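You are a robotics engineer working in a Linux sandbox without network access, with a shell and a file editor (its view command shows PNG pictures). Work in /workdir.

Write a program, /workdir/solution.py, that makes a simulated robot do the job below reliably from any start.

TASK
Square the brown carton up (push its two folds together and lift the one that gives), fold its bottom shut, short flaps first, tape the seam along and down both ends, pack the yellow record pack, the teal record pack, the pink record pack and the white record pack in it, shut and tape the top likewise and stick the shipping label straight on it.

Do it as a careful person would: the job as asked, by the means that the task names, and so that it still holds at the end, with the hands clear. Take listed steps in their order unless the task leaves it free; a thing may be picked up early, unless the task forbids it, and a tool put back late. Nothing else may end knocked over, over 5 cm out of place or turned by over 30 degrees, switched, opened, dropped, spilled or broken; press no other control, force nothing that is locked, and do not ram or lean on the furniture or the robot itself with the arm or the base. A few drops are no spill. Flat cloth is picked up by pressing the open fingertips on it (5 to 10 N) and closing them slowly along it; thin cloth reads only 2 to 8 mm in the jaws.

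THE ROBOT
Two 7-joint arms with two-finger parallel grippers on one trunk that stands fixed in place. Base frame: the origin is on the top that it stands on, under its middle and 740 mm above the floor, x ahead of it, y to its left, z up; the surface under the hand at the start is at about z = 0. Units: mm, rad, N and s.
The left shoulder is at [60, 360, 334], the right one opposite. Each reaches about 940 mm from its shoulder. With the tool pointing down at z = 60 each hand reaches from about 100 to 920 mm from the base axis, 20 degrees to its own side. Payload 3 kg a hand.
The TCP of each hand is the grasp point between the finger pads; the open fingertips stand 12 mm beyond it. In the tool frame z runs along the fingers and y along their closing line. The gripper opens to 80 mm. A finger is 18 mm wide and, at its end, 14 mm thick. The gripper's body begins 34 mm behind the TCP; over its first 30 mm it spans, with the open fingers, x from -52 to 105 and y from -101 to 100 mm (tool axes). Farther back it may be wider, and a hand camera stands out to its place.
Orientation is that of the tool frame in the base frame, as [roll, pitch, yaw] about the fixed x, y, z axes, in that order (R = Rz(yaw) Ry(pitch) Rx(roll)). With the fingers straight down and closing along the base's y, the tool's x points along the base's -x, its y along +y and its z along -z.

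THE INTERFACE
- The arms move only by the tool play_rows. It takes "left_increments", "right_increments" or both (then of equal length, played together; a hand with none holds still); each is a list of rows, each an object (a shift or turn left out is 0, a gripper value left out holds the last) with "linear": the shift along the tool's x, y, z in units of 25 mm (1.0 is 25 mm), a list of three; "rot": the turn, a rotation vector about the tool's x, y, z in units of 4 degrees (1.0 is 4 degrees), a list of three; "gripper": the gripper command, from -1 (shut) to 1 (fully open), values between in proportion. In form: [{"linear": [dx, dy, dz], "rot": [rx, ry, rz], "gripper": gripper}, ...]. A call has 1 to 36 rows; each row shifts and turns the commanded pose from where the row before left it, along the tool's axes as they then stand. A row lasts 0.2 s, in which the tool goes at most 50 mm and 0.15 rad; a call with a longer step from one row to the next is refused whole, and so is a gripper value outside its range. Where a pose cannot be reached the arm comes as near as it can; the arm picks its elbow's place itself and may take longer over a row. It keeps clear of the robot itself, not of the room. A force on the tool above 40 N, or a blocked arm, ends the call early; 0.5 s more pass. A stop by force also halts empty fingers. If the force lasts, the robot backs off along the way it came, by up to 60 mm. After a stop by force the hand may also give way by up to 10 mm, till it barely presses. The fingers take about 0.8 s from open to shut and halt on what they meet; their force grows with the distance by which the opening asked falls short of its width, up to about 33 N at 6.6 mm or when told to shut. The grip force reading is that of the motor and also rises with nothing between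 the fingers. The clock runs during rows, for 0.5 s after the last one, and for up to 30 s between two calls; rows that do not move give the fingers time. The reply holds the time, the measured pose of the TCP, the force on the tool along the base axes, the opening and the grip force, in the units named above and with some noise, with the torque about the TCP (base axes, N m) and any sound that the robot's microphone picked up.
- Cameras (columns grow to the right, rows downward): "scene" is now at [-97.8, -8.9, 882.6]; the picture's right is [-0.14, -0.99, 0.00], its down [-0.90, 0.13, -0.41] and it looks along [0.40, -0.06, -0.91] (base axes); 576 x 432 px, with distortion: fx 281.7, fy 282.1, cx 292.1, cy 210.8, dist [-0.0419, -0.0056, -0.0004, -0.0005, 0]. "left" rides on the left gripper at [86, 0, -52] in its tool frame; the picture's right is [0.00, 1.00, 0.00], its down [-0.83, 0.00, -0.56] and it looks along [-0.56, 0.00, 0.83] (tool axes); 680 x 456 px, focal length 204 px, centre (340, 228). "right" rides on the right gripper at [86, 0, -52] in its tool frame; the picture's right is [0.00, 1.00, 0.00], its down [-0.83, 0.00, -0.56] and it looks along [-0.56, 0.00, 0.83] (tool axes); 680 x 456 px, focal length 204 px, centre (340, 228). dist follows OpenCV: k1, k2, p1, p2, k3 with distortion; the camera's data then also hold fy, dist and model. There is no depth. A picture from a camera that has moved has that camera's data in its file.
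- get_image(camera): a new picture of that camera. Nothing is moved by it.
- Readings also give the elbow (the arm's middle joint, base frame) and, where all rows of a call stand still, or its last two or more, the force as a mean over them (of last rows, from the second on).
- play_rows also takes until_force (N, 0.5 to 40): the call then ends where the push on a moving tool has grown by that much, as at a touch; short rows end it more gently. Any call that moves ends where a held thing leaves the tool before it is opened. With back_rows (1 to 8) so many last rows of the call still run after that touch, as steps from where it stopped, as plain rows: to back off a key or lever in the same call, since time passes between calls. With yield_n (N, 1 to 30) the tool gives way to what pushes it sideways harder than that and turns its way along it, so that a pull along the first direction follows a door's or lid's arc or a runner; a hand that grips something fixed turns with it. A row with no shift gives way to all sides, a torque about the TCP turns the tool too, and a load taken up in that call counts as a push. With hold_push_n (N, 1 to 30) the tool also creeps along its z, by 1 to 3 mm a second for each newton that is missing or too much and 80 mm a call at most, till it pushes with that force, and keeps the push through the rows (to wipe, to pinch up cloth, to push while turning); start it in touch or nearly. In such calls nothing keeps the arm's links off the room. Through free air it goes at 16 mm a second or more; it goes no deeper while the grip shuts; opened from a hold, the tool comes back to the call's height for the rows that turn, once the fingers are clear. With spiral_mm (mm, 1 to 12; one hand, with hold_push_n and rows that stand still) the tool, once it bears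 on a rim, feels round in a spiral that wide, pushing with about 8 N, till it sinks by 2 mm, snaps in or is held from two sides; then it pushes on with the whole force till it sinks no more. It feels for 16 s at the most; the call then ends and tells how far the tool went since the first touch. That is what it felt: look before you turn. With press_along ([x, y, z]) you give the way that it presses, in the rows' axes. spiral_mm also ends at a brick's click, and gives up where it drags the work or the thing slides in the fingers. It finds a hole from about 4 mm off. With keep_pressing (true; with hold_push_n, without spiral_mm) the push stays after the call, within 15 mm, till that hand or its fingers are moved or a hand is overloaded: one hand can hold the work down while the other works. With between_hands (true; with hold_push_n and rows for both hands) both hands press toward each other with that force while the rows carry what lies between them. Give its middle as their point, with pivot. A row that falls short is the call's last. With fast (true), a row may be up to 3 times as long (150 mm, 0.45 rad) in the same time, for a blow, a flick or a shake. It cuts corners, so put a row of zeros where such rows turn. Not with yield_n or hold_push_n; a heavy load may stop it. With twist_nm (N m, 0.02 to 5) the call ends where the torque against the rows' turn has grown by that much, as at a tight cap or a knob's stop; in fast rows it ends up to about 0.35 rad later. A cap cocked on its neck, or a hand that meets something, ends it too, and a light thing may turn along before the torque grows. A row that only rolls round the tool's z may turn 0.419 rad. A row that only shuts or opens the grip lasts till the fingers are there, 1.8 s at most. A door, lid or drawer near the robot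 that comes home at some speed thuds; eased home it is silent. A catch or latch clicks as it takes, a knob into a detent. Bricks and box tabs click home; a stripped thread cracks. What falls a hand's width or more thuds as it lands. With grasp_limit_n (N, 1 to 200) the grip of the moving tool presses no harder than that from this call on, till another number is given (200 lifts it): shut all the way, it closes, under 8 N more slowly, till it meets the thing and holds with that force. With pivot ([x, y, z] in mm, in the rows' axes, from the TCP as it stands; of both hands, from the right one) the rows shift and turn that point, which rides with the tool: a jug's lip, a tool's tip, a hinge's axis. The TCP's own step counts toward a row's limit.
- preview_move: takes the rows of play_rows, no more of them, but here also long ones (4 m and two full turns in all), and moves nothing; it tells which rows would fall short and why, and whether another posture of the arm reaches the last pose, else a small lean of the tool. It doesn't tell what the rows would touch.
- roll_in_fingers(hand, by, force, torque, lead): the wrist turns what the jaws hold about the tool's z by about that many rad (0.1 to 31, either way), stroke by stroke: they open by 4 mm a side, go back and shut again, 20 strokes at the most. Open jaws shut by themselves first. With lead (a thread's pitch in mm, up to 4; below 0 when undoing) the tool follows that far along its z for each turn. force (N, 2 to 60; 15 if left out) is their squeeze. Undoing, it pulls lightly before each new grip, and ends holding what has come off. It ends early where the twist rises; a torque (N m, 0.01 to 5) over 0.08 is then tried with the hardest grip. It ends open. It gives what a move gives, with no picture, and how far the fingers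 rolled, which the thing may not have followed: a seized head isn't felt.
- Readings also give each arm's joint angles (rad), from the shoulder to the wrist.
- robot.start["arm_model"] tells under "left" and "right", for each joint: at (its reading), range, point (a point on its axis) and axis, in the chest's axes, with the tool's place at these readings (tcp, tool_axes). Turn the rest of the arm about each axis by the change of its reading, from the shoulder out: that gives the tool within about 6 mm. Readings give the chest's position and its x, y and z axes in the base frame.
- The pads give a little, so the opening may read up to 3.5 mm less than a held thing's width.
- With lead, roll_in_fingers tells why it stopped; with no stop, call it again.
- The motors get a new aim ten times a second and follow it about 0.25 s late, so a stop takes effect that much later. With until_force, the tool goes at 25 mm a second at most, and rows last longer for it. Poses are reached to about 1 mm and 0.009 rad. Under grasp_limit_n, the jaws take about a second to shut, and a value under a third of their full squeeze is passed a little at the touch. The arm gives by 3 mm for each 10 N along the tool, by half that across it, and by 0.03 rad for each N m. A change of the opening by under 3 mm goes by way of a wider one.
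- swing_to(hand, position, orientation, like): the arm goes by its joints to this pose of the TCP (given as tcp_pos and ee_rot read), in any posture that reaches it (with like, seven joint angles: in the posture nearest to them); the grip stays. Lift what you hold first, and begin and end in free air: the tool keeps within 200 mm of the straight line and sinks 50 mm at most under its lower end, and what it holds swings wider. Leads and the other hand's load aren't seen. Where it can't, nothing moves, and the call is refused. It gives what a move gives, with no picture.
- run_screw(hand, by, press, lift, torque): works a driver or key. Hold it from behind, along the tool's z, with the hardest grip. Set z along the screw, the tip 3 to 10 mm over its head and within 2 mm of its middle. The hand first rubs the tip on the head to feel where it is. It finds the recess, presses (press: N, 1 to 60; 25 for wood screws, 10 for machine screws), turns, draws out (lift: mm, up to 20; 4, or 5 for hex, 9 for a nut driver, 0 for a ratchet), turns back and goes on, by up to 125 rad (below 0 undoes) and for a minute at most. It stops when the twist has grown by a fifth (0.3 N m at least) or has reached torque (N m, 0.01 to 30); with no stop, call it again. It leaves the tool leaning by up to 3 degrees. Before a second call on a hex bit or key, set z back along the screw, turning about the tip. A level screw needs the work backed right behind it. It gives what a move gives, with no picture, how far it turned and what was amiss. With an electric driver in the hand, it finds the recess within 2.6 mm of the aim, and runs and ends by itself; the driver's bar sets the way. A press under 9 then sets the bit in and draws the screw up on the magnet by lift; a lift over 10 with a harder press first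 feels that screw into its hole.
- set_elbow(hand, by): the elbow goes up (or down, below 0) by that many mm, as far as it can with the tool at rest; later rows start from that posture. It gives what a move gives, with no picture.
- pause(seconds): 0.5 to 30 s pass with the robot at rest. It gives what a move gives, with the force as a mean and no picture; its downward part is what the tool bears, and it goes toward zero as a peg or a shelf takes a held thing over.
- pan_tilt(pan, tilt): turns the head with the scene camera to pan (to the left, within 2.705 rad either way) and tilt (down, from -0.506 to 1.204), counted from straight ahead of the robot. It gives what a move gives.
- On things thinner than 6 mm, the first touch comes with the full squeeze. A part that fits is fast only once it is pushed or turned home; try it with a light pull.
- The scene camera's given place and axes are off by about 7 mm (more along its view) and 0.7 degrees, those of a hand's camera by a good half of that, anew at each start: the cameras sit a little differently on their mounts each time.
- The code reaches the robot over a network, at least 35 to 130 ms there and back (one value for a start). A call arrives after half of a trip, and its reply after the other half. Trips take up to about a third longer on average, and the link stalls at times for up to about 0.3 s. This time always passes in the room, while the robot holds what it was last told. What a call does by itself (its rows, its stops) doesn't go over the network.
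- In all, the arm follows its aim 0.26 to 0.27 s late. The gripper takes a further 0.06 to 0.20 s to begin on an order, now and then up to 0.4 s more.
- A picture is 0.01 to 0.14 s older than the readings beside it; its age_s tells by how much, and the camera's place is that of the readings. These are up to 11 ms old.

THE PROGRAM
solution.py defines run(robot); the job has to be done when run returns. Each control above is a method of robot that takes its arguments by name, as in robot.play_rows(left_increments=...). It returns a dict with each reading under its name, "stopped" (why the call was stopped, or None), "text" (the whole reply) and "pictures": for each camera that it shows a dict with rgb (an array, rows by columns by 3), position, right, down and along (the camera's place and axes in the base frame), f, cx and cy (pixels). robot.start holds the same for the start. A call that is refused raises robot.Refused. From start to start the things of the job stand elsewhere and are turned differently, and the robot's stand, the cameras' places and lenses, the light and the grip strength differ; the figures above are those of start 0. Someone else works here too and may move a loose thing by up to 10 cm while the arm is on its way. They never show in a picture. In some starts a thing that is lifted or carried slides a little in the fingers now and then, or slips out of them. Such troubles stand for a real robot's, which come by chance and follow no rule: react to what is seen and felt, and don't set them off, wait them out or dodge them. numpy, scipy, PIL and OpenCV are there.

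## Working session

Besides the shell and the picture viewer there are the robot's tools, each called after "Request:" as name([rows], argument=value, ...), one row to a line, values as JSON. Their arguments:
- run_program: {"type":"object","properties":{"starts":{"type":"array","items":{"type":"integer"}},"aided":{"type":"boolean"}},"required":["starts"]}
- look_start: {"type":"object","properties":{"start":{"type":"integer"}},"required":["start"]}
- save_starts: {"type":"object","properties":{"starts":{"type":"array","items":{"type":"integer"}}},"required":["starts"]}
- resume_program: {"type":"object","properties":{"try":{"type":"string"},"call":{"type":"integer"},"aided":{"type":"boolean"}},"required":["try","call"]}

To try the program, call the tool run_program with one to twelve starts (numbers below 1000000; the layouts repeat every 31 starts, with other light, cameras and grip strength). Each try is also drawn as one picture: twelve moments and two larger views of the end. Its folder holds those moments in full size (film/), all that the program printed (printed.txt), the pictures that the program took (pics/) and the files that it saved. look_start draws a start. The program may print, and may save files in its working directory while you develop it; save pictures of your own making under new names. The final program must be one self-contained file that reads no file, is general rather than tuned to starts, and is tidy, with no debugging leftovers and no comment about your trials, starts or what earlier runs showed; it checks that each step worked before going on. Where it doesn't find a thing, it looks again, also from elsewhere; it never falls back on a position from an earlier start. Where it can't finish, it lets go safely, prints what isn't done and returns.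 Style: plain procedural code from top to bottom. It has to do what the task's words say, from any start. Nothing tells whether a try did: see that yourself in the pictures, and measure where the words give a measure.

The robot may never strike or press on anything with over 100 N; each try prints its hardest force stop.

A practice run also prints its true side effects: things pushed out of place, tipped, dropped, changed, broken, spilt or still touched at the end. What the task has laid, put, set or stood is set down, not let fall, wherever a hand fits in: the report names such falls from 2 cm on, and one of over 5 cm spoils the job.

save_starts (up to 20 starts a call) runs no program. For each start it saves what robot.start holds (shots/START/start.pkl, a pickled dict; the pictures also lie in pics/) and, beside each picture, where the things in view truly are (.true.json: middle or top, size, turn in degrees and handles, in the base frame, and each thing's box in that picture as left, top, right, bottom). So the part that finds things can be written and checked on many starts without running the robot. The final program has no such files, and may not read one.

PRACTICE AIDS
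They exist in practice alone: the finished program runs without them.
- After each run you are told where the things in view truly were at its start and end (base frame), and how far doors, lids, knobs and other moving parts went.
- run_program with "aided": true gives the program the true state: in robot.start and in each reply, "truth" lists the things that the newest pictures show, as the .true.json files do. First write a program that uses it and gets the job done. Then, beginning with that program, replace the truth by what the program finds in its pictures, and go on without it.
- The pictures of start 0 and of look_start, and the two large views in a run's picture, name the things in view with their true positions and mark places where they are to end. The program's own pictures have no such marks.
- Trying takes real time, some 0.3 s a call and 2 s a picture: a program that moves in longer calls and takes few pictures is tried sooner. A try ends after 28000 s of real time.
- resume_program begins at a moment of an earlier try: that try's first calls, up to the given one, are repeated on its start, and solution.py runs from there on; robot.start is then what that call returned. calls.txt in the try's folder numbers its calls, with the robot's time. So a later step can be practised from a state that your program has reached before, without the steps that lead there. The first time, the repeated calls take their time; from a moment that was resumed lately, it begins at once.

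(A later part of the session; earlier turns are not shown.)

```bash
cd /workdir; sed -n 790,1047p src/d_job.py
```

```text
    traced = trace(R, postures(R, lead[0]), whole)
    costs = strain(R, traced, alone=True) + strain(R, trace(R, traced[0], begun))
    take_best([(cost, {R: q}, None) for cost, q in zip(costs, traced[0])], carton(2))
    go(R, *lead[1:], stride=30, rest=2)
    weight = -force(R)[2]
    grip = see_held(*STATE['held'])
    HEARD.clear()
    go(R, *way((-128, -60, 2)), stride=8)
    go(R, *way((-110, -60, 2)), stride=2, rest=2)
    go(R, *way((-110, -3, 2), (-110, 5, 2), (-107, 10, 2), (-97, 10, 2), (-88, 9, 0)), stride=4, rest=2, retries=1)
    if 'rip' not in HEARD:
        raise Trouble('the tape does not come off the roll')
    rim, u = STATE['rim']
    go(L, astride(rim, u, 90, 12), beside_seam(rim, u, 12), stride=10)
    go(L, beside_seam(rim, u, -2), stride=2, rest=2, retries=1)
    bear_down(L, 10)
    go(R, *way((-20, 8, 22)), stride=10, rest=2, retries=1)
    lower = bear_down(R, 5, weight)
    go(R, *[moved(pose, lower) for pose in way((70, 7, 51), (105, 7, 51))], stride=10, retries=1)
    go(R, *way((113, 7, 51), (122, 5, 51), (126, -2, 51), (124, -10, 51), (116, -12, 51), (116, -62, 51)), stride=4)
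    for along, lean in [(116, lean) for lean in range(47, 38, -2)] + [(113, lean) for lean in range(40, 51, 2)]:
        go(R, *way((along, -62, lean)), stride=2, rest=2)
        if 'snap' in HEARD:
            break
    else:
        raise Trouble('the tape is not cut')
    go(R, *way((135, -60, 45), (170, 0, 45)), stride=15)
    go(L, beside_seam(rim, u, 20), beside_seam(rim - 60 * u, u, 70))
    travel(L, ASIDE[L], carton(2))


def taped():
    views = look(R, SCENE)
    see_upright(views)
    return share_of('orange', views[1:], on_carton(range(-100, 101, 10), (-5, 5), [2])) > 0.7


def seal():
    if min(STATE['flaps']) < 90 or not taped():
        put_gun_handy()
        shut()
        tape()
        if not taped():
            raise Trouble('the tape does not cover the seam')


# ---------------------------------------------------------------- labelling
# A label's place is its middle and the direction from there to the end by which it is taken.

def at_label(middle, free, back, up, slope=38):
    """The right hand's pose at the label's corner, the fingers pointing across the label and down by slope."""
    out = np.cross(Z, free)
    return middle + 47 * free + (33 + back) * out + (up - 3) * Z, frame(-out * cos(slope) - Z * sin(slope), -free)


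def on_label(middle, free, along, across, up=0, lean=21):
    """The left hand's pose with the edge of its shut fingertips at this place on the label."""
    out = np.cross(Z, free)
    side = rot(Z, -35) @ -out
    return touching(middle + along * free + across * out - 8 * side + up * Z, Z, leaning(side, lean, side))


def take_label():
    """Pinches the corner that sticks out of the feeder, and lifts the label off."""
    def way():
        middle, axes = PLACES['feeder']
        return [at_label(middle, axes[:, 0], *stage) for stage in ((50, 110), (30, 12), (0, 0), (0, 20), (0, 110))]

    face = np.array([(x, y, 0) for x in range(-50, 11, 5) for y in range(-30, 31, 5)])
    for _ in range(4):
        hop(R, way(), work=carton(2))
        if not stayed('feeder', R, SCENE):
            continue
        go(R, way()[1], grip=46, stride=30)
        if not see('feeder', look(R)):
            shift(R, 100 * Z)
            continue
        go(R, way()[1])
        settle(R)
        go(R, way()[2], stride=10, rest=1)
        go(R, way()[3], grip=0, stride=5, rest=2, retries=1)
        go(R, way()[4], stride=10, retries=1)
        middle, axes = PLACES['feeder']
        if share_of('slate', look(R), middle + face @ axes.T) > 0.5:
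            LOAD[R] = np.array([(x, 0, 35, 40) for x in (20, 80)])
            return
    raise Trouble('the label does not come off the feeder')


def label_place():
    rim, u = STATE['rim']
    return rim + 47 * np.cross(Z, u) + 2 * Z, u


def laying(off=0, askew=0):
    """The right hand's ways to lay the label on the far flap and to leave it there.

    They make up for a label that would lie so far off and askew.
    """
    (middle, free), back = label_place(), rot(Z, -askew)
    stages = dict(ready=[(0, -10, 110)], lay=[(0, -34, 64), (0, -17, 48), (0, -9, 27)], loose=[(0, -8, 32)],
                  peel=[(30, 12, 32), (50, 25, 45)], away=[(170, 40, 120)])
    return {name: [at_label(middle + along * free - back @ (off * (X + Y)), back @ free, out, up, 60)
                   for along, out, up in stages[name]] for name in stages}


def stroke(place, across, *alongs):
    """Sets the left fingertips down on the label, and draws them along it."""
    way = [on_label(*place, along, across) for along in alongs]
    go(L, moved(AIM[L], 9 * Z), moved(way[0], 9 * Z), moved(way[0], 5 * Z), stride=12, rest=1, retries=1)
    if not feel({L: -11 * Z}, 2, 0.6):
        raise Trouble('the label is not under the hand')
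    for pose in way:
        slide(L, pose, 5, 7)


def lay_label():
    """Lays the label on the carton; the left hand pins it there while the right one comes off its glue."""
    def pinning():
        stages = (-78, -25, 130, 6), (-78, -35, 50, 14), (-20, -27, 25), (-20, -27), (-46, -27), (-25, -18)
        return [on_label(*label_place(), *stage) for stage in stages]

    if share_of('white', look(SCENE), on_carton(range(-50, 51, 10), range(15, 80, 10), [2])) > 0.5:
        return LOAD.clear()
    ways = laying()
    hop_both(script([{L: pinning()[:2], R: ways['ready'] * 2}, {R: ways['lay']}, {L: pinning()[2:]},
                     {R: ways['peel'] + ways['away']}]), carton(2))
    see_upright(look(L, R, SCENE))
    ways = laying()
    play({L: pinning()[1:2], R: ways['ready']}, {L: 0}, stride=25, rest=2)
    go(R, *ways['lay'], stride=6, rest=2)
    seen, askew = see_label(look(L, R, SCENE), *label_place(), held=True)
    if abs(askew) > 3 or length(seen - label_place()[0]) > 7:
        ways = laying(seen - label_place()[0], askew)
        go(R, *ways['lay'], stride=6, rest=2)
    go(L, pinning()[2], stride=12)
    stroke(label_place(), -27, -20, -46)
    stroke(label_place(), -18, -25)
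    LOAD.clear()
    go(R, *ways['loose'], grip=14, stride=6, rest=2, retries=1)
    go(R, *ways['peel'], stride=6, rest=2, retries=1)
    go(R, *ways['away'], stride=25, retries=1)
    shift(L, 90 * Z)
    travel(R, ASIDE[R], carton(2))


def label_seen():
    """Where the label lies on the carton; it has to lie straight."""
    views = look(L, SCENE)
    see_upright(views)
    middle, askew = see_label(views, *label_place(), held=False)
    if abs(askew) > 8:
        print('The label lies askew by %.0f degrees.' % askew)
    return middle, rot(Z, askew) @ label_place()[1]


def wipe_label():
    """Wipes the whole label down."""
    hop(L, [on_label(*label_place(), *stage) for stage in ((-25, -18, 90), (-46, -27), (46, 27))], work=carton(2))
    go(L, grip=0)
    place = label_seen()
    for across in (-27, -9, 9, 27):
        stroke(place, across, 46, -46)
    go(L, moved(AIM[L], 20 * Z), on_label(*place, -25, -18, 90))
    label_seen()
    travel(L, ASIDE[L], carton(2))


# ---------------------------------------------------------------- the job

def retreat():
    """Draws the hands back, and sets down what the right one holds."""
    if 'held' in STATE and width(R) < 10:
        del STATE['held'], LOAD[R]
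    for hand in (R, L):
        with suppress(Trouble):
            if hand == R and 'held' in STATE and STATE['held'][0] in PACKS:
                shift(R, max((500 if 'rim' in STATE else 390) - AIM[R][0][2], 1) * Z, stride=15, retries=1)
            elif AIM[hand][0][2] < 420:
                shift(hand, 40 * Z - 40 * AIM[hand][1][:, 2], stride=10, retries=1)
    with suppress(Trouble):
        travel(L, ASIDE[L], carton(92, 350))
    if 'held' in STATE and STATE['held'][0] == 'gun':
        put_gun_handy()
    elif 'held' in STATE:
        name, grip = STATE['held']
        centre, axes = PLACES[name]
        way = [holding(centre + up * Z, axes, grip) for up in (245, 30)]
        hop(R, way, work=carton(92, 350))
        go(R, way[1])
        stand_pack(name, centre, PACK_GRIP if 'rim' in STATE else PARK_GRIP)
    for hand in (R, L):
        travel(hand, ASIDE[hand], carton(92, 350))


def look_again():
    """Finds anew what a mishap may have moved."""
    with suppress(Trouble):
        if 'rim' in STATE:
            sprung = [flaps for flaps in flaps_after().values() if flaps[0] < 90]
            if STATE['flaps'] > sprung[-1] and not taped():
                STATE['flaps'] = sprung[-1]
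            see_upright(look(SCENE), [flaps for flaps in sprung if flaps > STATE['flaps']][:1])
        elif 'lying' in STATE:
            see_lying(look(SCENE))
    for name in BOUNDS:
        if name in PLACES and name not in THINGS:
            search(name)


def job():
    """(what, step, arguments) for each step, in their order."""
    todo = [('finding the things', survey, ()), ('laying the tape gun ready', put_gun_handy, ())]
    todo += [('standing the %s pack aside' % name, park, (name,)) for name in reversed(PACKS)]
    todo += [('squaring the carton up', square, ()),
             ('standing it up', stand_up, ()),
             ('shutting and taping the bottom', seal, ()),
             ('laying the tape gun down', put_gun_handy, ()),
             ('turning the carton over', turn_over, ()),
             ('opening the top', splay, ())]
    for name, (slot, lean) in zip(PACKS, SLOTS):
        todo += [('packing the %s pack' % name, stow, (name, slot, lean)), ('checking it', check_pack, (name, slot))]
    return todo + [('shutting and taping the top', seal, ()),
                   ('laying the tape gun aside', put_gun_aside, ()),
                   ('taking the label', take_label, ()),
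                   ('laying it on the carton', lay_label, ()),
                   ('wiping it down', wipe_label, ()),
                   ('putting the tape gun back', put_gun_back, ())]


def attempt(what, step, arguments):
    """Does a step, with a fresh look after each mishap, and tells whether it worked."""
    troubles = Trouble, STATE['robot'].Refused
    for again in range(8):
        try:
            if again:
                look_again()
            step(*arguments)
            return True
        except troubles as trouble:
            print('Trouble in %s: %s' % (what, trouble))
        with suppress(*troubles):
            retreat()
    return False


def run(robot):
    STATE.update(robot=robot, readings=robot.start)
    AIM.update({hand: measured(hand) for hand in (L, R)})
    todo, undone = job(), []
    for k, (what, step, arguments) in enumerate(todo):
        if attempt(what, step, arguments):
            continue
        if step is not put_gun_aside or LOAD:
            undone = [what for what, _, _ in todo[k:]]
            break
    if undone:
        print('Not done:', '; '.join(undone))
```

```bash
cd /workdir; sed -n 175,455p src/d_job.py; cat src/c_truth.py src/z_dev.py
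```

```text
def squaring_place():
    """Where the flat carton's left fold is to lie, left of the leaflet, and the direction to its right fold."""
    return vec(min(385, STATE['table'][0] - 232), corner()[1] + 470, 0), -Y


def dragging(fold, u):
    """The way of the left hand that drags the flat carton round the leaflet to the squaring place."""
    goal, u2 = squaring_place()
    ahead = np.cross(Z, u2)
    spin = wrapped(azimuth(u2) - azimuth(u))
    middle, end = fold + 195 * u, goal + 195 * u2
    half = 197 * (cos(spin) + abs(sin(spin)))
    first, second = middle, end
    if (middle - end) @ u2 > 45:
        first, second = (p + ahead * min(0, (corner() - p) @ ahead - reach - 10)
                         for p, reach in ((middle - (half - 150) * u2, half), (end, 200)))
    way = []
    for p, angle in ((middle, 0), (first, 0), ((2 * first + second) / 3, spin / 2), ((first + 2 * second) / 3, spin),
                     (second, spin), (end, spin)):
        along = rot(Z, angle) @ u
        p = p - 110 * along + 80 * np.cross(Z, along)
        axes = rot(along, -np.clip((450 - p[0]) / 3.5, 0, 40)) @ frame(-Z, np.cross(along, Z))
        axes = rot(np.cross(along, Z), 2) @ axes
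        way.append((p + 12 * Z - axes @ vec(-9, 0, 12), axes))
    return [moved(way[0], 80 * Z)] + way


def drag():
    """Drags the flat carton to where both hands can get at its folds."""
    goal, u2 = squaring_place()
    for _ in range(5):
        stayed('carton', SCENE)
        fold, u = left_fold()
        if np.abs(fold + 195 * u - goal - 195 * u2).max() < 22 and u @ u2 > cos(8):
            return
        hop(L, dragging(fold, u))
        if not see('carton', look(L, SCENE)):
            continue
        way = dragging(*left_fold())
        go(L, moved(way[1], 8 * Z), grip=80)
        if not feel({L: -13 * Z}, 3):
            raise Trouble('the flat carton is not under the hand')
        for pose in way[1:]:
            slide(L, pose, 11, 25)
        shift(L, 100 * Z)
        note('carton', (goal + 195 * u2, frame(Z, u2)))
        travel(L, ASIDE[L])
    raise Trouble('the flat carton does not follow the hand')


def at_folds(crease, u, angle, push, rise=0, tilt=None):
    """Hand poses with a fingertip's edge in each fold of the carton, opened by angle about its lower crease."""
    tilt = np.interp(angle, (12, 40, 134), (0, 18, 62)) if tilt is None else tilt
    poses = {}
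    for hand, side, wall, slope, spare in ((L, -u, 210, tilt, 8), (R, u, 180, angle - tilt, 12)):
        axes = leaning(side, min(angle - slope + spare * max(0, 1 - angle / 90), 45, 24 + 1.6 * slope), side)
        tip = crease + wall * (cos(slope) * side + sin(slope) * Z) - push * side + rise * Z
        poses[hand] = tip - axes @ vec(-9, 0, 11.8), axes
    return poses


def square():
    """Pushes the folds together, lifts the right one, and bends the carton past square since it springs back."""
    def bending(squeeze):
        return ([(angle, np.interp(angle, (10, 35, 90, 134), (squeeze, 2.5, 1.5, -2)))
                 for angle in (2, 4, 7, 10, 13, 17, 22, 28, 35, 45, 55, 65, 78, 90, 102, 114, 125, 134)]
                + [(angle, 0, 0, tilt) for angle, tilt in ((118, 52), (104, 40), (94, 28), (90, 17), (86, 7))])

    def ways(stages):
        return both([{hand: moved(pose, bias[hand]) for hand, pose in at_folds(crease, u, *stage).items()}
                     for stage in stages])

    bias = {L: 0 * Z, R: 0 * Z}
    drag()
    steady = False
    for _ in range(4):
        fold, u = left_fold()
        crease = fold + 210 * u + 20 * np.cross(Z, u) + 4 * Z
        if steady:
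            break
        near_flaps = box(fold + 170 * u + 150 * np.cross(u, Z) + 160 * Z, (340, 100, 340), rot(Z, azimuth(u)))
        hop_both(ways([(2, -12, 60), (2, -12)] + bending(7)), [near_flaps])
        steady = see('carton', look(L, R, SCENE))
    play(ways([(2, -12, 12)]), {L: 0, R: 0})
    settle(L, R)
    play(ways([(2, -9)]), stride=4, rest=2)
    bias = {hand: (AIM[hand][0] - measured(hand)[0]) * Z for hand in (L, R)}
    if not feel({L: 20 * u, R: -20 * u}, 5):
        raise Trouble('the hands do not meet the folds')
    for hand, pose in at_folds(crease, u, 2, 0).items():
        bias[hand] += u * ((AIM[hand][0] - pose[0]) @ u)
    play(ways([(2, -2), (2, 7)]), stride=2, rest=2)
    stages = bending(7 + np.clip((25 - (force(R) - force(L)) @ u / 2) / 2.8, -2, 4))
    play(ways(stages[:7]), stride=4, turn=0.05)
    play(ways(stages[7:18]), stride=10, turn=0.05, rest=18)
    play(ways(stages[18:]), stride=10, turn=0.05)
    play({L: [moved(AIM[L], -12 * u - 8 * Z)], R: [moved(AIM[R], 15 * u + 5 * Z)]}, stride=3)
    play({L: [moved(AIM[L], -70 * u + 60 * Z)], R: [moved(AIM[R], 60 * u + 20 * Z)]}, {L: 80, R: 80})
    STATE['lying'] = fold + 114 * u + 94 * Z, u
    see_lying(look(L, R, SCENE))


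# ---------------------------------------------------------------- carrying the carton between both hands

def at_walls(centre, u, roll, lean, half):
    """Hand poses with the open fingertips on the two end walls, the cameras rolled about u from straight up."""
    facing = u if abs(roll) < 90 else -Y  # with one finger above the other, the hands need not face the walls squarely
    x = rot(facing, roll) @ Z
    return {hand: touching(centre + half * side * u, side * u, frame(-side * facing * cos(lean) - x * sin(lean), x))
            for hand, side in SIGN.items()}


def turning_place(height, reach):
    """Where the hands hold the carton at this height, beside the leaning leaflet, while it reaches so far ahead."""
    ahead = min(375, corner()[0] - 112 + 0.55 * height, STATE['table'][0] - 18 - reach)
    return vec(ahead, corner()[1] + 138, height)


def working_place():
    return vec(min(310, corner()[0] - 118), 50, 0), -Y


def carry(plan, see_it):
    """Takes the carton by its end walls and sets it down elsewhere.

    plan() gives the stages (centre, direction, roll, lean) of its way.
    """
    def ways(stages, half):
        return [at_walls(*stage, half) for stage in stages]

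    for _ in range(3):
        stages = plan()
        hop_both(both(ways([(stages[0][0] + 25 * Z, *stages[0][1:])], 150) + ways(stages[:1], 128)
                      + ways(stages, 109) + ways(stages[-1:], 150)), carton(2))
        if see_it(look(L, R, SCENE)):
            break
    stages = plan()
    play(both(ways(stages[:1], 128)), {L: 80, R: 80}, stride=20, rest=1)
    for half in (106, 104, 102):
        play(both(ways(stages[:1], half)), stride=3, rest=2)
        if (force(R) - force(L)) @ stages[0][1] / 2 > 5:
            break
    else:
        raise Trouble('the carton is not between the hands')
    play(both(ways(stages[1:-1], half)), stride=25, turn=0.08, rest=2, retries=1)
    if (force(R) - force(L)) @ stages[-1][1] / 2 < 2:
        raise Trouble('the carton has left the hands')
    play(both(ways(stages[-1:], half)), stride=3, rest=1, retries=1)
    play(both(ways(stages[-1:], 150)), stride=8)


def stand_up():
    """Stands the squared carton on its top flaps at the working place."""
    goal, end = working_place()
    end = rot(Z, 4) @ end

    def plan():
        centre, u = STATE['lying']
        stages = [(centre, u, 40, 0), (centre + 12 * Z, u, 40, 0)]
        for a in range(0, 91, 15):
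            spot = turning_place(max(197 * sin(a) + 94 * cos(a) + 12, 125), 197 * cos(a) + 94 * sin(a))
            stages.append((spot, -Y, 40 - a, 0))
        stages += [(p, end, -50, 24) for p in (vec(goal[0], spot[1], 209), goal + 209 * Z, goal + 196 * Z)]
        return stages

    carry(plan, see_lying)
    STATE.update(rim=(goal + 297 * Z, end), flaps=(0, 0, 0))


def turn_over():
    """Stands the carton on its taped bottom."""
    spot = turning_place(220, 200)
    goal, end = working_place()

    def plan():
        rim, u = STATE['rim']
        stages = [(rim - 123 * Z, u, 90, -15), (rim - 108 * Z, u, 90, -15), (vec(rim[0], spot[1], 220), -Y, 90, -15)]
        stages += [(spot, -Y, roll, 0) for roll in range(90, -91, -30)]
        stages += [(p, end, -90, 15) for p in (vec(goal[0], spot[1], 160), goal + 137 * Z, goal + 124 * Z)]
        return stages

    carry(plan, see_upright)
    STATE.update(rim=(goal + 208 * Z, end), flaps=(0, 0, 0))


# ---------------------------------------------------------------- folding flaps
# rim is the middle between the long flaps' hinges and u runs along them, to the right.
# A flap's angle is 0 where it stands upright and 90 where it is shut.
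# STATE['flaps'] holds the angles of the short flaps, the near one and the far one.

def on_flap(hinge, out, angle, radius, off):
    """A point over a flap's outer face, and the face's normal."""
    normal = out * cos(angle) + Z * sin(angle)
    return hinge + radius * (Z * cos(angle) - out * sin(angle)) + (2 + off) * normal, normal


def at_short_flaps(rim, u, angle, off=0, radius=59):
    far = np.cross(Z, u)
    return {hand: touching(*on_flap(rim + 107 * out - 12 * far - 4 * Z, out, angle, radius - angle / 12, off),
                           rot(Z, 33 * SIGN[hand]) @ leaning(out, 43, -far)) for hand, out in ((L, -u), (R, u))}


def on_short_flaps(rim, u, up):
    far = np.cross(Z, u)
    return touching(rim - 68 * far + (up - 2) * Z, Z, leaning(far, 17, -far), 80)


def from_the_right(u, ahead, lean, roll):
    return rot(Z, ahead) @ leaning(u, lean, u) @ rot(Z, roll)


def at_far_flap(rim, u, angle, off=0, up=0):
    far, splayed = np.cross(Z, u), max(-angle / 70, 0)
    spot = on_flap(rim + 91.5 * far + 81 * u + up * Z, far, angle, 77 - abs(angle) / 7 - 14 * splayed, off)
    return touching(*spot, from_the_right(u, 25 - 25 * splayed, 60 - 5 * splayed, -15 * splayed))


def behind_wall(rim, u, off=0, up=0):
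    far = np.cross(Z, u)
    return touching(rim + (93.5 + off) * far + 82 * u + (up - 20) * Z, far, from_the_right(u, 22, 54, -6))


def at_near_flap(rim, u, angle, off=0, up=0):
    near = np.cross(u, Z)
    axes = leaning(near, max(angle, 0) / 6, near)
    hinge = rim + 91.5 * near + (-20 if top_up(rim) else 48) * u
    if angle >= 0:
        point = on_flap(hinge, near, angle, 72, off)[0]
    else:
        point = on_flap(hinge, near, angle, 92, 0)[0] - 20 * Z + off * near
    return point + up * Z - axes @ vec(-9, 0, 12), axes


def astride(rim, u, angle, off=0, up=0):
    """The left hand's fingers on either side of the seam, one of them on the near flap at this angle."""
    near = np.cross(u, Z)
    out = rot(Z, 45) @ near
    axes = leaning(out, 25, out)
    point = on_flap(rim + 91.5 * near - 38 * u, near, angle, 60, off)[0]
    return point + up * Z - axes @ vec(np.interp(angle, (50, 70), (-9, 9)), 40, 12), axes


def beside_seam(rim, u, up):
    near = np.cross(u, Z)
    return touching(rim + 80 * near + (2 + up) * Z, Z, leaning(near, 16, near))


def on_carton(alongs, beyonds, ups):
    """A grid of points, counted from the middle of the rim."""
    rim, u = STATE['rim']
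    return rim + np.stack(np.meshgrid(alongs, beyonds, ups), -1).reshape(-1, 3) @ frame(Z, u).T


def top_up(rim):
    return bool(rim[2] < 250)


def shutting(rim, u):
    """The moves that shut the four upper flaps, creasing each of them, and leave the left hand on them."""
    first, last = (-70, 94) if top_up(rim) else (0, 98)
    fold = sorted({*range(first, 81, 10), 84, 86, 88, 90, *(range(12, 30, 1) if top_up(rim) else ())})
    return dict(
        ready=both([at_short_flaps(rim, u, 0, 60), at_short_flaps(rim, u, 0, 8)]),
        fold_short=both([at_short_flaps(rim, u, a) for a in (*range(0, 81, 10), *range(86, last + 1, 2))]),
        leave=both([at_short_flaps(rim, u, a) for a in (85, 70, 55)] + [at_short_flaps(rim, u, 20, 45, 92)]),
        over={L: [on_short_flaps(rim - 100 * u, u, 125), on_short_flaps(rim, u, 125), on_short_flaps(rim, u, 60)],
              R: [at_far_flap(rim + 70 * u, u, 0, -30, 50), at_far_flap(rim + 60 * u, u, first, 20),
                  at_far_flap(rim, u, first, 20)]},
        hold={L: [on_short_flaps(rim, u, up) for up in (4, 2, 0, -2)]},
        fold_far={R: [at_far_flap(rim, u, a) for a in fold + [92]]},
        spring={R: [at_far_flap(rim, u, a) for a in (70, 50, 30, 20)]},
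        out={L: [on_short_flaps(rim, u, 125), at_near_flap(rim, u, first, 15, 40 - first)],
             R: [behind_wall(rim, u, 15, 60), behind_wall(rim, u, 15)]},
        brace={L: [at_near_flap(rim, u, first, 12)], R: [behind_wall(rim, u)]},
        fold_near={L: [at_near_flap(rim, u, a) for a in fold[:-1] + [89]]},
        rise={L: [at_near_flap(rim, u, a) for a in (70, 50, 30)] + [at_near_flap(rim, u, 20, 0, 40)],
              R: [behind_wall(rim, u)] * 3 + [behind_wall(rim, u, 15)]},
        change={L: [astride(rim, u, 20, 10, 50)], R: [behind_wall(rim, u, 15, 60)]},
        again={R: [at_far_flap(rim + 8 * u, u, a) for a in (15, 30, 50, 70, 82, 85, 88, 90, 92)]},
_t = open('/workdir/src/c_see.py').read(); exec(_t)
def look(*cameras): return [None for c in cameras]
def see_fingers(v): pass
def see_table(v): STATE['table'] = vec(*DEV['table'], 0); THINGS['wall'] = box(STATE['table'] + vec(50, 650, 300), (100, 3000, 1500))
def see(name, views, anywhere=False):
    if name in PLACES: note(name, PLACES[name]); return True
    t = DEV['truth'][dict(leaflet='leaflet', gun='red tape gun', carton='brown carton inside', feeder='shipping label').get(name, name + ' record pack')]; Q = rot(Z, t['yaw']); c = vec(*t.get('centre', t.get('top'))[:2], LIES[name][0])
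    note(name, dict(leaflet=(c - 21.4 * Q[:, 1], Q), carton=(c + Q @ vec(90, 96.5, 0), Q), feeder=(c, rot(Z, -90) @ Q)).get(name, (c, Q))); return True
def see_lying(v): return True
def see_upright(v, o=()): return True
def see_held(n, grip, margin=0): return grip
def see_label(v, m, f, held): return m, 0
def share_of(*a): return 0 if 'lay_label' in where() else 1


import sys, pickle, traceback, time
np.set_printoptions(precision=1, suppress=True, linewidth=200)
DEV = dict(n=0, truth={}, fresh={}, was={})
def log(*a):
    with open('log.txt', 'a') as f: print(*a, file=f)
def where():
    out = []; f = sys._getframe(1)
    while f:
        n = f.f_code.co_name
        if f.f_globals.get('DEV') is DEV and n not in ('where', 'command', 'play', 'go', 'shift', 'run', 'look', 'dev_look', 'swing', 'take_best', 'travel', '<genexpr>', '<listcomp>', '<module>', 'part', 'seal', 'stayed'):
            out.append(n + ('.' + f.f_locals['name'] if isinstance(f.f_locals.get('name'), str) and n in ('shut', 'park', 'stow') else ''))
        f = f.f_back
    return '/'.join(out[::-1])
def keep(r):
    DEV['n'] += 1; DEV['fresh'] = {t['name']: t for t in r.get('truth', [])}; DEV['truth'].update(DEV['fresh']); out = []
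    for n, t in sorted(DEV['fresh'].items()):
        if 'now' in t:
            if abs(t['now'] - DEV['was'].get(n, 0)) > 2.5: DEV['was'][n] = t['now']; out.append('%s=%.0f' % (''.join(w[0] for w in n.split()[2:]).replace('tf', 'T').replace('bf', 'B'), t['now']))
        elif n in ('brown carton inside', 'leaflet', 'label feeder') or n.split()[0] in THINGS or n.split()[-1] in THINGS:
            c = vec(*t.get('centre', t.get('top')), 2 * t['yaw'])
            if np.abs(c - DEV['was'].setdefault(n, c)).max() > 3: DEV['was'][n] = c; out.append('%s(%d,%d,%d y%d)' % ('box' if 'carton' in n else n.split()[0].upper(), *c[:3], t['yaw']))
    return ' '.join(out)
def true_upright(T, z):
    s = 1 if z < 250 else -1; A = []; B = []
    for side, o, d in (('front', s, 91.5), ('back', -s, 91.5), ('left', 1j, 107), ('right', -1j, 107)):
        for part in (' wall', ' top flap', ' bottom flap'):
            t = T.get(('brown carton ' + side + part).replace(' front wall', ''))
            if t: A.append(o * (d - (0 if part == ' wall' else 45 * sin(t['now'])))); B.append(complex(*t['centre'][:2]))
    A, B = np.array(A), np.array(B)
    if len(A) < 2 or A.std() < 35: return
    w = np.sum((B - B.mean()) * (A - A.mean()).conj()); w /= abs(w); c = B.mean() - w * A.mean(); u = -1j * w
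    return vec(c.real, c.imag, z), vec(u.real, u.imag, 0)
def dev_look(c):
    r = STATE['robot'].get_image(camera=c); s = keep(r); pic = r['pictures'][c]
    if s: log('#%d look' % DEV['n'], s)
    pickle.dump(dict(cam=c, tag=where(), pic=dict(pic, rgb=cv2.imencode('.png', pic['rgb'])[1]), truth=DEV['fresh'], known=DEV['truth'], things=THINGS, places=PLACES, mounts=MOUNTS, load=LOAD, aim=AIM, state={k: v for k, v in STATE.items() if k not in ('robot', 'readings')}, r={k: v for k, v in STATE['readings'].items() if k not in ('pictures', 'truth')}), open('rec_%03d.pkl' % DEV['n'], 'wb'))
    return prepared(c, pic)
if '_t' not in globals():
    def look(*cameras): return [dev_look(c) for c in cameras]
    _locate, _share_of = locate, share_of
    def locate(name, *a, **k):
        b = _locate(name, *a, **k); log('    see#%d' % DEV['n'], name, b['pose'][0][:2].round(), '%.0f' % azimuth(b['pose'][1][:, 0]), 'sh%.0f' % (100 * b['share']), b['values'].round()); return b
    def share_of(c, *a):
        v = _share_of(c, *a); log('    share#%d' % DEV['n'], c, '%.2f' % v); return 1 if DEV.get('lenient') else v
KNOWN = ['stops so far', 'stopped', 'text', 'time_s', 'chest position', 'chest axes', 'head pan, tilt', 'truth', 'pictures'] + [h + k for h in (L, R) for k in ('_tcp_pos', '_ee_rot', '_ft_force', '_wrist_torque', '_width', '_grasp_force', '_joint angles', '_elbow', '_mean force')]
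_command = command
def command(name, **a):
    sw = name == 'swing_to' and [where(), a['hand'], joints(a['hand']).tolist(), np.round(a['like'], 3).tolist(), joints(other(a['hand'])).tolist(), STATE['readings']['time_s'] + time.process_time() - DEV.get('cpu', 0)]
    try: return _command(name, **a)
    except STATE['robot'].Refused as e: log('  REFUSED', where(), e); a = None; raise
    finally:
        DEV['cpu'] = time.process_time()
        if sw:
            with open('swings.txt', 'a') as f: f.write(repr(sw + [STATE['readings']['time_s'], a and joints(sw[1]).tolist()]) + '\n')
        if a:
            r = STATE['readings']; s = keep(r)
            hs = [h for h in (L, R) if h + '_increments' in a]
            extra = {k[:70]: str(r[k])[:40] for k in r if k not in KNOWN and 'allow' not in k and not k.startswith('stopped')}
            stop = r['stopped'] and ('touch' if "row's line" in r['stopped'] else 'STOP ' + r['stopped'][:110])
            if name == 'swing_to' and np.abs(joints(a['hand']) - a['like']).max() > .25: extra['MISSED'] = (joints(a['hand']) - a['like']).round(1).tolist()
            if hs or extra or stop or s:
                log('#%d %d %s' % (DEV['n'], r['time_s'], where()), *['%s(%.0f,%.0f,%.0f) F(%d,%d,%d) w%.0f' % (h[0], *measured(h)[0], *force(h).round(), width(h)) for h in hs], s, stop or '', extra or '')
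_take_best = take_best
def take_best(options, work):
    c = min(o[0] for o in options)
    if c > .5: log('  COST %.2f' % c, where())
    return _take_best(options, work)
_run = run
def print(*a, file=None, _p=print):
    _p(*a, file=file)
    if not file: log('PRINT', *a)
def run(robot):
    keep(robot.start); DEV['n'] = 0
    try: _run(robot)
    except Exception: log(traceback.format_exc()[-900:])
    look(SCENE); log('END cpu %.0f' % time.process_time())
```

```bash
cd /workdir/dev; cat mk.sh all.sh off2.py drop_exp.py sv.py mkres.py; ls ../runs | tail -30
```

```text
#!/bin/bash
# mk.sh truth|see|final [extra file]
cd /workdir/src
case $1 in truth) cat a_base.py b_arm.py c_truth.py d_job.py z_dev.py $2;; see) cat a_base.py b_arm.py c_see.py d_job.py z_dev.py $2;; final) cat a_base.py b_arm.py c_see.py d_job.py;; esac > ../solution.py
python3 -m py_compile ../solution.py && wc -l ../solution.py
#!/bin/bash
# all.sh a-b [starts]: offline check of job steps a..b (0 survey,1-4 park,5 square,6 stand,7 seal,8 gun,9 turn,10 splay,11-18 stow+check,19 seal,20 gun,21 label,22 check)
cd /workdir/dev; export OMP_NUM_THREADS=1; r=$1; shift; S=(${@:-$(seq 0 25)}); h=$((${#S[@]}/2))
python3 off2.py $r ${S[@]:0:$h} > /tmp/o1.txt 2>&1 & python3 off2.py $r ${S[@]:$h} > /tmp/o2.txt 2>&1; wait; cat /tmp/o1.txt /tmp/o2.txt | cut -c1-260
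import json, sys, builtins
sys.path.insert(0, '/workdir/dev')
for _f in ('a_base', 'b_arm', 'c_truth', 'd_job', 'z_dev'): exec(compile(open('/workdir/src/%s.py' % _f).read(), '/workdir/src/%s.py' % _f, 'exec'))
print = builtins.print
GUNS = {0:(154,-582,10),1:(142,-627,-3),2:(222,-617,6),3:(198,-688,13),4:(216,-628,12),5:(165,-617,-7),6:(148,-583,-19),7:(108,-598,-2),8:(167,-594,7),9:(142,-557,-1),10:(163,-579,14),11:(175,-669,0),21:(150,-660,0),25:(158,-598,-2),12:(204,-643,-2),13:(226,-593,0),14:(145,-534,9),15:(138,-606,-20),16:(251,-610,1),17:(150,-646,-8),18:(153,-514,-2),19:(149,-540,-6),20:(180,-508,-4),23:(135,-638,-7),22:(161,-616,14)}
OUT = []
def log(*a):
    if 'COST' in str(a[0]) and float(a[0].split()[1]) > .8: OUT.append('%s:c%s' % (a[1], a[0].split()[1]))
    elif 'Traceback' in str(a[0]) or 'Error' in str(a[0]): print(*a)
class Fake:
    class Refused(Exception): pass
    def __init__(s, n):
        r = pickle.load(open(f'/workdir/shots/{n%31}/start.pkl', 'rb')); s.q = {h: np.array(r[h + '_joint angles']) for h in (L, R)}; s.w = {L: 80., R: 80.}; s.t = 0; s.worst = {}
        s.start = s.reply()
        s.start['truth'] = [t for c in ['scene','left','right'] for t in json.load(open(f'/workdir/shots/{n%31}/pics/000_{c}.true.json'))['things']]
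        g = GUNS.get(n, GUNS[25]); s.start['truth'].append(dict(name='red tape gun', centre=[*g[:2], 29], yaw=g[2]))
    def reply(s, stopped=None):
        r = dict(time_s=s.t, stopped=stopped, heard='rip, snap'); w = where()
        for h in (L, R):
            p, Q = tool(h, s.q[h]); wd = s.w[h] or (30 if 'take_pack' in w else 22 if 'take_gun' in w else 0)
            fz = 5 if 'label' in w else 9.5 if h == L else (0 if 'tape' in w and p[2] < STATE['rim'][0][2] + 150 else 5)
            r.update({h + '_tcp_pos': p, h + '_ee_rot': Rotation.from_matrix(Q).as_euler('xyz'), h + '_ft_force': [0, -8 * SIGN[h], fz], h + '_width': wd, h + '_joint angles': s.q[h]})
        return r
    def check(s):
        body = BODY.copy(); B = {}; v = {}
        for h in (L, R):
            body[:6, 2] = BODY[:6, 2] - np.sign(BODY[:6, 2]) * (40 - s.w[h] / 2); B[h] = c, r = balls(h, s.q[h], body)
            v['lim' + h[0]] = np.minimum(s.q[h] - LOWEST, HIGHEST - s.q[h]).min() * 200; v['own' + h[0]] = apart(c[:30], r[:30], c[-10:], r[-10:])
            for n, b in [*zip(('post', 'foot', 'bracket', 'table'), FIXED), *THINGS.items()]: v[h[0] + '-' + n] = gap(c[6:-4], r[6:-4], b).min()
        v['arms'] = apart(*B[L], *B[R])
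        if R in LOAD:
            ld = LOAD[R]; p, Q = tool(R, s.q[R]); c = p + ld[:, :3] @ Q.T
            for n, b in [('post', FIXED[0]), *THINGS.items()]: v['load-' + n] = gap(c, ld[:, 3], b).min() + 12
            if 'lay_label' not in where(): v['load-L'] = apart(c, ld[:, 3], *B[L]) + 8
        w = where().split('/')[0]
        for k in v:
            if v[k] < s.worst.get((w, k), (7,))[0]: s.worst[w, k] = v[k], dict(s.q), room()
    def play_rows(s, **kw):
        hs = [h for h in (L, R) if h + '_increments' in kw]; P = {h: tool(h, s.q[h]) for h in hs}; n = len(kw[hs[0] + '_increments'])
        for k in range(n if 'until_force' not in kw else int(n * (.5 if len(hs) == 2 else .65))):
            for h in hs:
                row = kw[h + '_increments'][k]; p, Q = P[h]
                new = p + Q @ vec(*row['linear']) * 25, Q @ Rotation.from_rotvec(np.radians(vec(*row['rot']) * 4)).as_matrix()
                s.q[h] = trace(h, s.q[h], [P[h], new])[-1, 0]; P[h] = new
                if 'gripper' in row: s.w[h] = 40 * row['gripper'] + 40
            s.t += .2
            if k % 3 == 0: s.check()
        s.t += .6; s.check(); return s.reply("row's line" if 'until_force' in kw else None)
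    def swing_to(s, hand, position, orientation, like):
        for q in np.linspace(s.q[hand], like, 7)[1:]: s.q[hand] = q; s.check()
        s.t += 2.5; return s.reply()
    def set_elbow(s, hand, by):
        qs = postures(hand, tool(hand, s.q[hand]))
        for _ in range(60):
            near = qs[np.abs(qs - s.q[hand]).max(1) < .3]
            if len(near): s.q[hand] = near[np.argmax(links(hand, near)[0][:, 3, 2])]
        s.t += 3; s.check(); return s.reply()
    def get_image(s, camera): return {'pictures': {camera: None}}
def fake(n):
    for d in (STATE, AIM, LOAD, THINGS, PLACES, DEV['truth'], OUT): d.clear()
    DEV['fake'] = 1; DEV['table'] = json.load(open('/workdir/dev/tables.json'))[str(n)]; return Fake(n)
def views(items, out='/tmp/m.png', vs=((0, 90), (20, 25), (180, 15)), sc=.42):
    from model import draw
    cv2.imwrite(out, np.vstack([np.hstack([draw([np.column_stack(balls(h, q)) for h, q in qs.items()], [dict(c=b['centre'], h=b['half'], Q=b['axes'], name='', col=(120,160,200) if b['half'][1] < 700 else (200,220,230)) for b in boxes if b['half'][2] < 400], az, el, c=(250, -50, 250), sc=sc, size=(500, 380)) for az, el in vs]) for qs, boxes in items]))

import os
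os.makedirs('/tmp/snap', exist_ok=True)
_src = open('/workdir/src/b_arm.py').read(); _s = _src[_src.index('def strain'):_src.index('def ranked')].replace('def strain', 'def parts')
exec(_s[:_s.index('    return (np.exp')] + '    return dict(palm=palm, slack=slack*100, arm=arm, own=own, stretch=stretch*100, inward=inward)\n')
def restore(n, a):
    f = fake(n); keep(f.start); STATE.update(robot=f, readings=f.start); AIM.update({h: measured(h) for h in (L, R)})
    if a:
        ds = pickle.load(open(f'/tmp/snap/{n}_{a}.pkl', 'rb')); f.q, f.w = ds[5:]
        for d, v in zip((STATE, AIM, LOAD, THINGS, PLACES), ds): d.update(v)
    return f
def part(n, a=0, b=99):
    f = restore(n, a)
    for k, (what, step, args) in list(enumerate(job()))[a:b + 1]:
        try: step(*args)
        except Trouble as e: OUT.append('STOP %d %s' % (k, e)); break
        pickle.dump([{k: v for k, v in STATE.items() if k != 'robot'}, AIM, LOAD, THINGS, PLACES, f.q, f.w], open(f'/tmp/snap/{n}_{k+1}.pkl', 'wb'))
    return f
HUSH = {'l-table': 4, 'r-gun': 3}
if __name__ == '__main__' and sys.argv[0].endswith('off2.py'):
    a, b = map(int, sys.argv[1].split('-'))
    for n in map(int, sys.argv[2:]):
        t = time.time()
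        try: f = part(n, a, b)
        except FileNotFoundError: continue
        w = ['%s:%s=%d' % (*k, v[0]) for k, v in f.worst.items() if v[0] < HUSH.get(k[1], 99)]
        if w or OUT: print(n, 't%d cpu%d' % (f.t, time.time() - t), *OUT, '|', *w, flush=True)

def drop_once(rng):
    take_gun([GUN_GRIP])
    lead=[on_seam(GUN_GRIP,*s) for s in ((230, 53, 10, 135, 21), (-60, 53, 10, 135, 21), (-122, 38, 7, 40), (-142, 5, 5))]
    goal=ranked(R,lead,alone=True)[0][1]; blocks=room()+carton(92); path=route(R,goal,blocks,0)
    t=rng.uniform(0,len(path)-1); k=int(t)
    for q in path[1:k+1]: swing(R,q,blocks)
    q=path[k]+(path[k+1]-path[k])*(t-k); swing(R,q,blocks)
    p,Q=measured(R); G=Q@GUN_GRIP[1].T
    STATE.pop('held',None); LOAD.clear()
    with suppress(Trouble): go(R,AIM[R],AIM[R],moved(AIM[R],-70*AIM[R][1][:,2]),grip=80)
    with suppress(Trouble): shift(R,3*Z)
    command('pause',seconds=1.5)
    log('DROP',p.round(),'gz',G[:,2].round(1))
def run(robot):
    keep(robot.start); DEV['n']=0
    STATE.update(robot=robot, readings=robot.start); AIM.update({hand: measured(hand) for hand in (L, R)})
    rng=np.random.default_rng(int(abs(robot.start['pictures']['scene']['rgb'].sum())))
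    try:
        for s in job()[:7]: assert attempt(*s)
        put_gun_handy()
        for n in range(5):
            drop_once(rng); retreat()
            try: look_again(); log('FOUND',PLACES['gun'][0].round(),'%.0f'%azimuth(PLACES['gun'][1][:,0]),'tilt %.0f'%np.degrees(np.arccos(np.clip(PLACES['gun'][1][2,2],-1,1))),(PLACES['gun'][0]+PLACES['gun'][1]@vec(-94,-17,0)).round())
            finally: t=DEV['truth']['red tape gun']; log('TRUE #%d'%DEV['n'],t['centre'],t['yaw'],t['tilt'],t['handles'],'fresh' if 'red tape gun' in DEV['fresh'] else '')
            put_gun_handy(); log('RECOVERED')
    except Exception as e: log('FAILED',repr(e),[l.split()[-1] for l in traceback.format_exc().split('\n') if 'File' in l])
    look(SCENE)
from ev import *
import ev
LAST = {}; _locate = locate; _rough = rough_scores; BAN = []
def locate(name, shape, views, pose, **o): b = _locate(name, shape, views, pose, **o); LAST.update(b); return b
def rough(edges, poses, views, leeway): return _rough(edges, poses, views, leeway) * (length(poses[0] - BAN[0]) > 110 if BAN else 1)
ev.locate = locate; ev.rough_scores = rough
for run in sys.argv[1:]:
    V, T = survey_views(run); PLACES.clear(); t0 = time.time(); t = T['brown carton inside']; Q = rot(Z, t['yaw'])
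    true = dict(leaflet=moved(tpose(T['leaflet']), -21.4 * X), gun=tpose(T['red tape gun'], 29), feeder=tpose(T['shipping label'], 75, -90), carton=(vec(*t['top'][:2], 0) + Q @ vec(90, 96.5, 0), Q), **{n: tpose(T[n + ' record pack'], 92) for n in PACKS}); out = []
    for n in SHAPES:
        W = V[:3] if n == 'leaflet' else V[3:]
        BAN[:] = [true[n][0]]; h, y, tu, le = LIES[n]; le = 12 if h else 17; false = dict(share=0, pose=true[n]) if n not in ('white', 'feeder') else locate(n, lambda: SHAPES[n], W, (vec(300, -180 + 900 * (n in ('carton', 'leaflet')) * 0, h), rot(Z, y)), reach=(320, 620, tu), leeway=le); BAN.clear()
        try: see(n, W, True)
        except Unseen: out.append('UNSEEN')
        e = length(LAST['pose'][0] - true[n][0]); out.append('%s e%.0f/%.0f s%.0f f%.0f' % (n[:2], e, abs(wrapped(azimuth(LAST['pose'][1][:, 0]) - azimuth(true[n][1][:, 0]), 180)), 100 * LAST['share'], 100 * false['share'] * (length(false['pose'][0] - true[n][0]) > 20)))
        if n in ('white', 'feeder'): out[-1] += '@%d,%d' % tuple(false['pose'][0][:2])
        if n == 'leaflet': see_table(V[:3]); out.append('%d,%d s%.0f' % (*STATE['table'][:2], 100 * LAST['share']))
    see_table(V); print(run[9:], ' | '.join(out), STATE['table'][:2].round(), '%.0fs' % ((time.time() - t0) / 2), flush=True)
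"""mkres.py RUN N file: builds solution.py that restores the state of the last look before call N and runs experiment() from file"""
import sys,glob,pickle,base64,zlib,os
run,n,f=sys.argv[1],int(sys.argv[2]),sys.argv[3]
r=pickle.load(open([x for x in sorted(glob.glob(f'/workdir/runs/{run}/rec_*.pkl')) if int(x[-7:-4])<=n][-1],'rb'))
blob=base64.b64encode(zlib.compress(pickle.dumps({k:r[k] for k in ('state','things','places','mounts','load','aim')})))
open('/tmp/extra.py','w').write(f'''
import base64,zlib
def run(robot):
    r=pickle.loads(zlib.decompress(base64.b64decode({blob!r})))
    for d, k in ((STATE, 'state'), (THINGS, 'things'), (PLACES, 'places'), (MOUNTS, 'mounts'), (LOAD, 'load'), (AIM, 'aim')): d.update(r[k])
    STATE.update(robot=robot, readings=robot.start); DEV['n']={n}
    if 'left_tcp_pos' not in robot.start: command('pause', seconds=0.5)
    try: experiment(robot)
    except Exception: log(traceback.format_exc()[-900:])
    look(SCENE)
'''+open(f).read())
os.system('/workdir/dev/mk.sh see /tmp/extra.py')
075_start142
075_start143
075_start144
075_start145
075_start146
076_start133
077_start0
077_start1
077_start10
077_start13
077_start16
077_start18
077_start2
077_start20
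077_start25
077_start3
077_start5
077_start7
078_start155
078_start157
078_start158
078_start159
078_start160
078_start161
078_start163
078_start164
078_start165
078_start166
078_start170
078_start172
```

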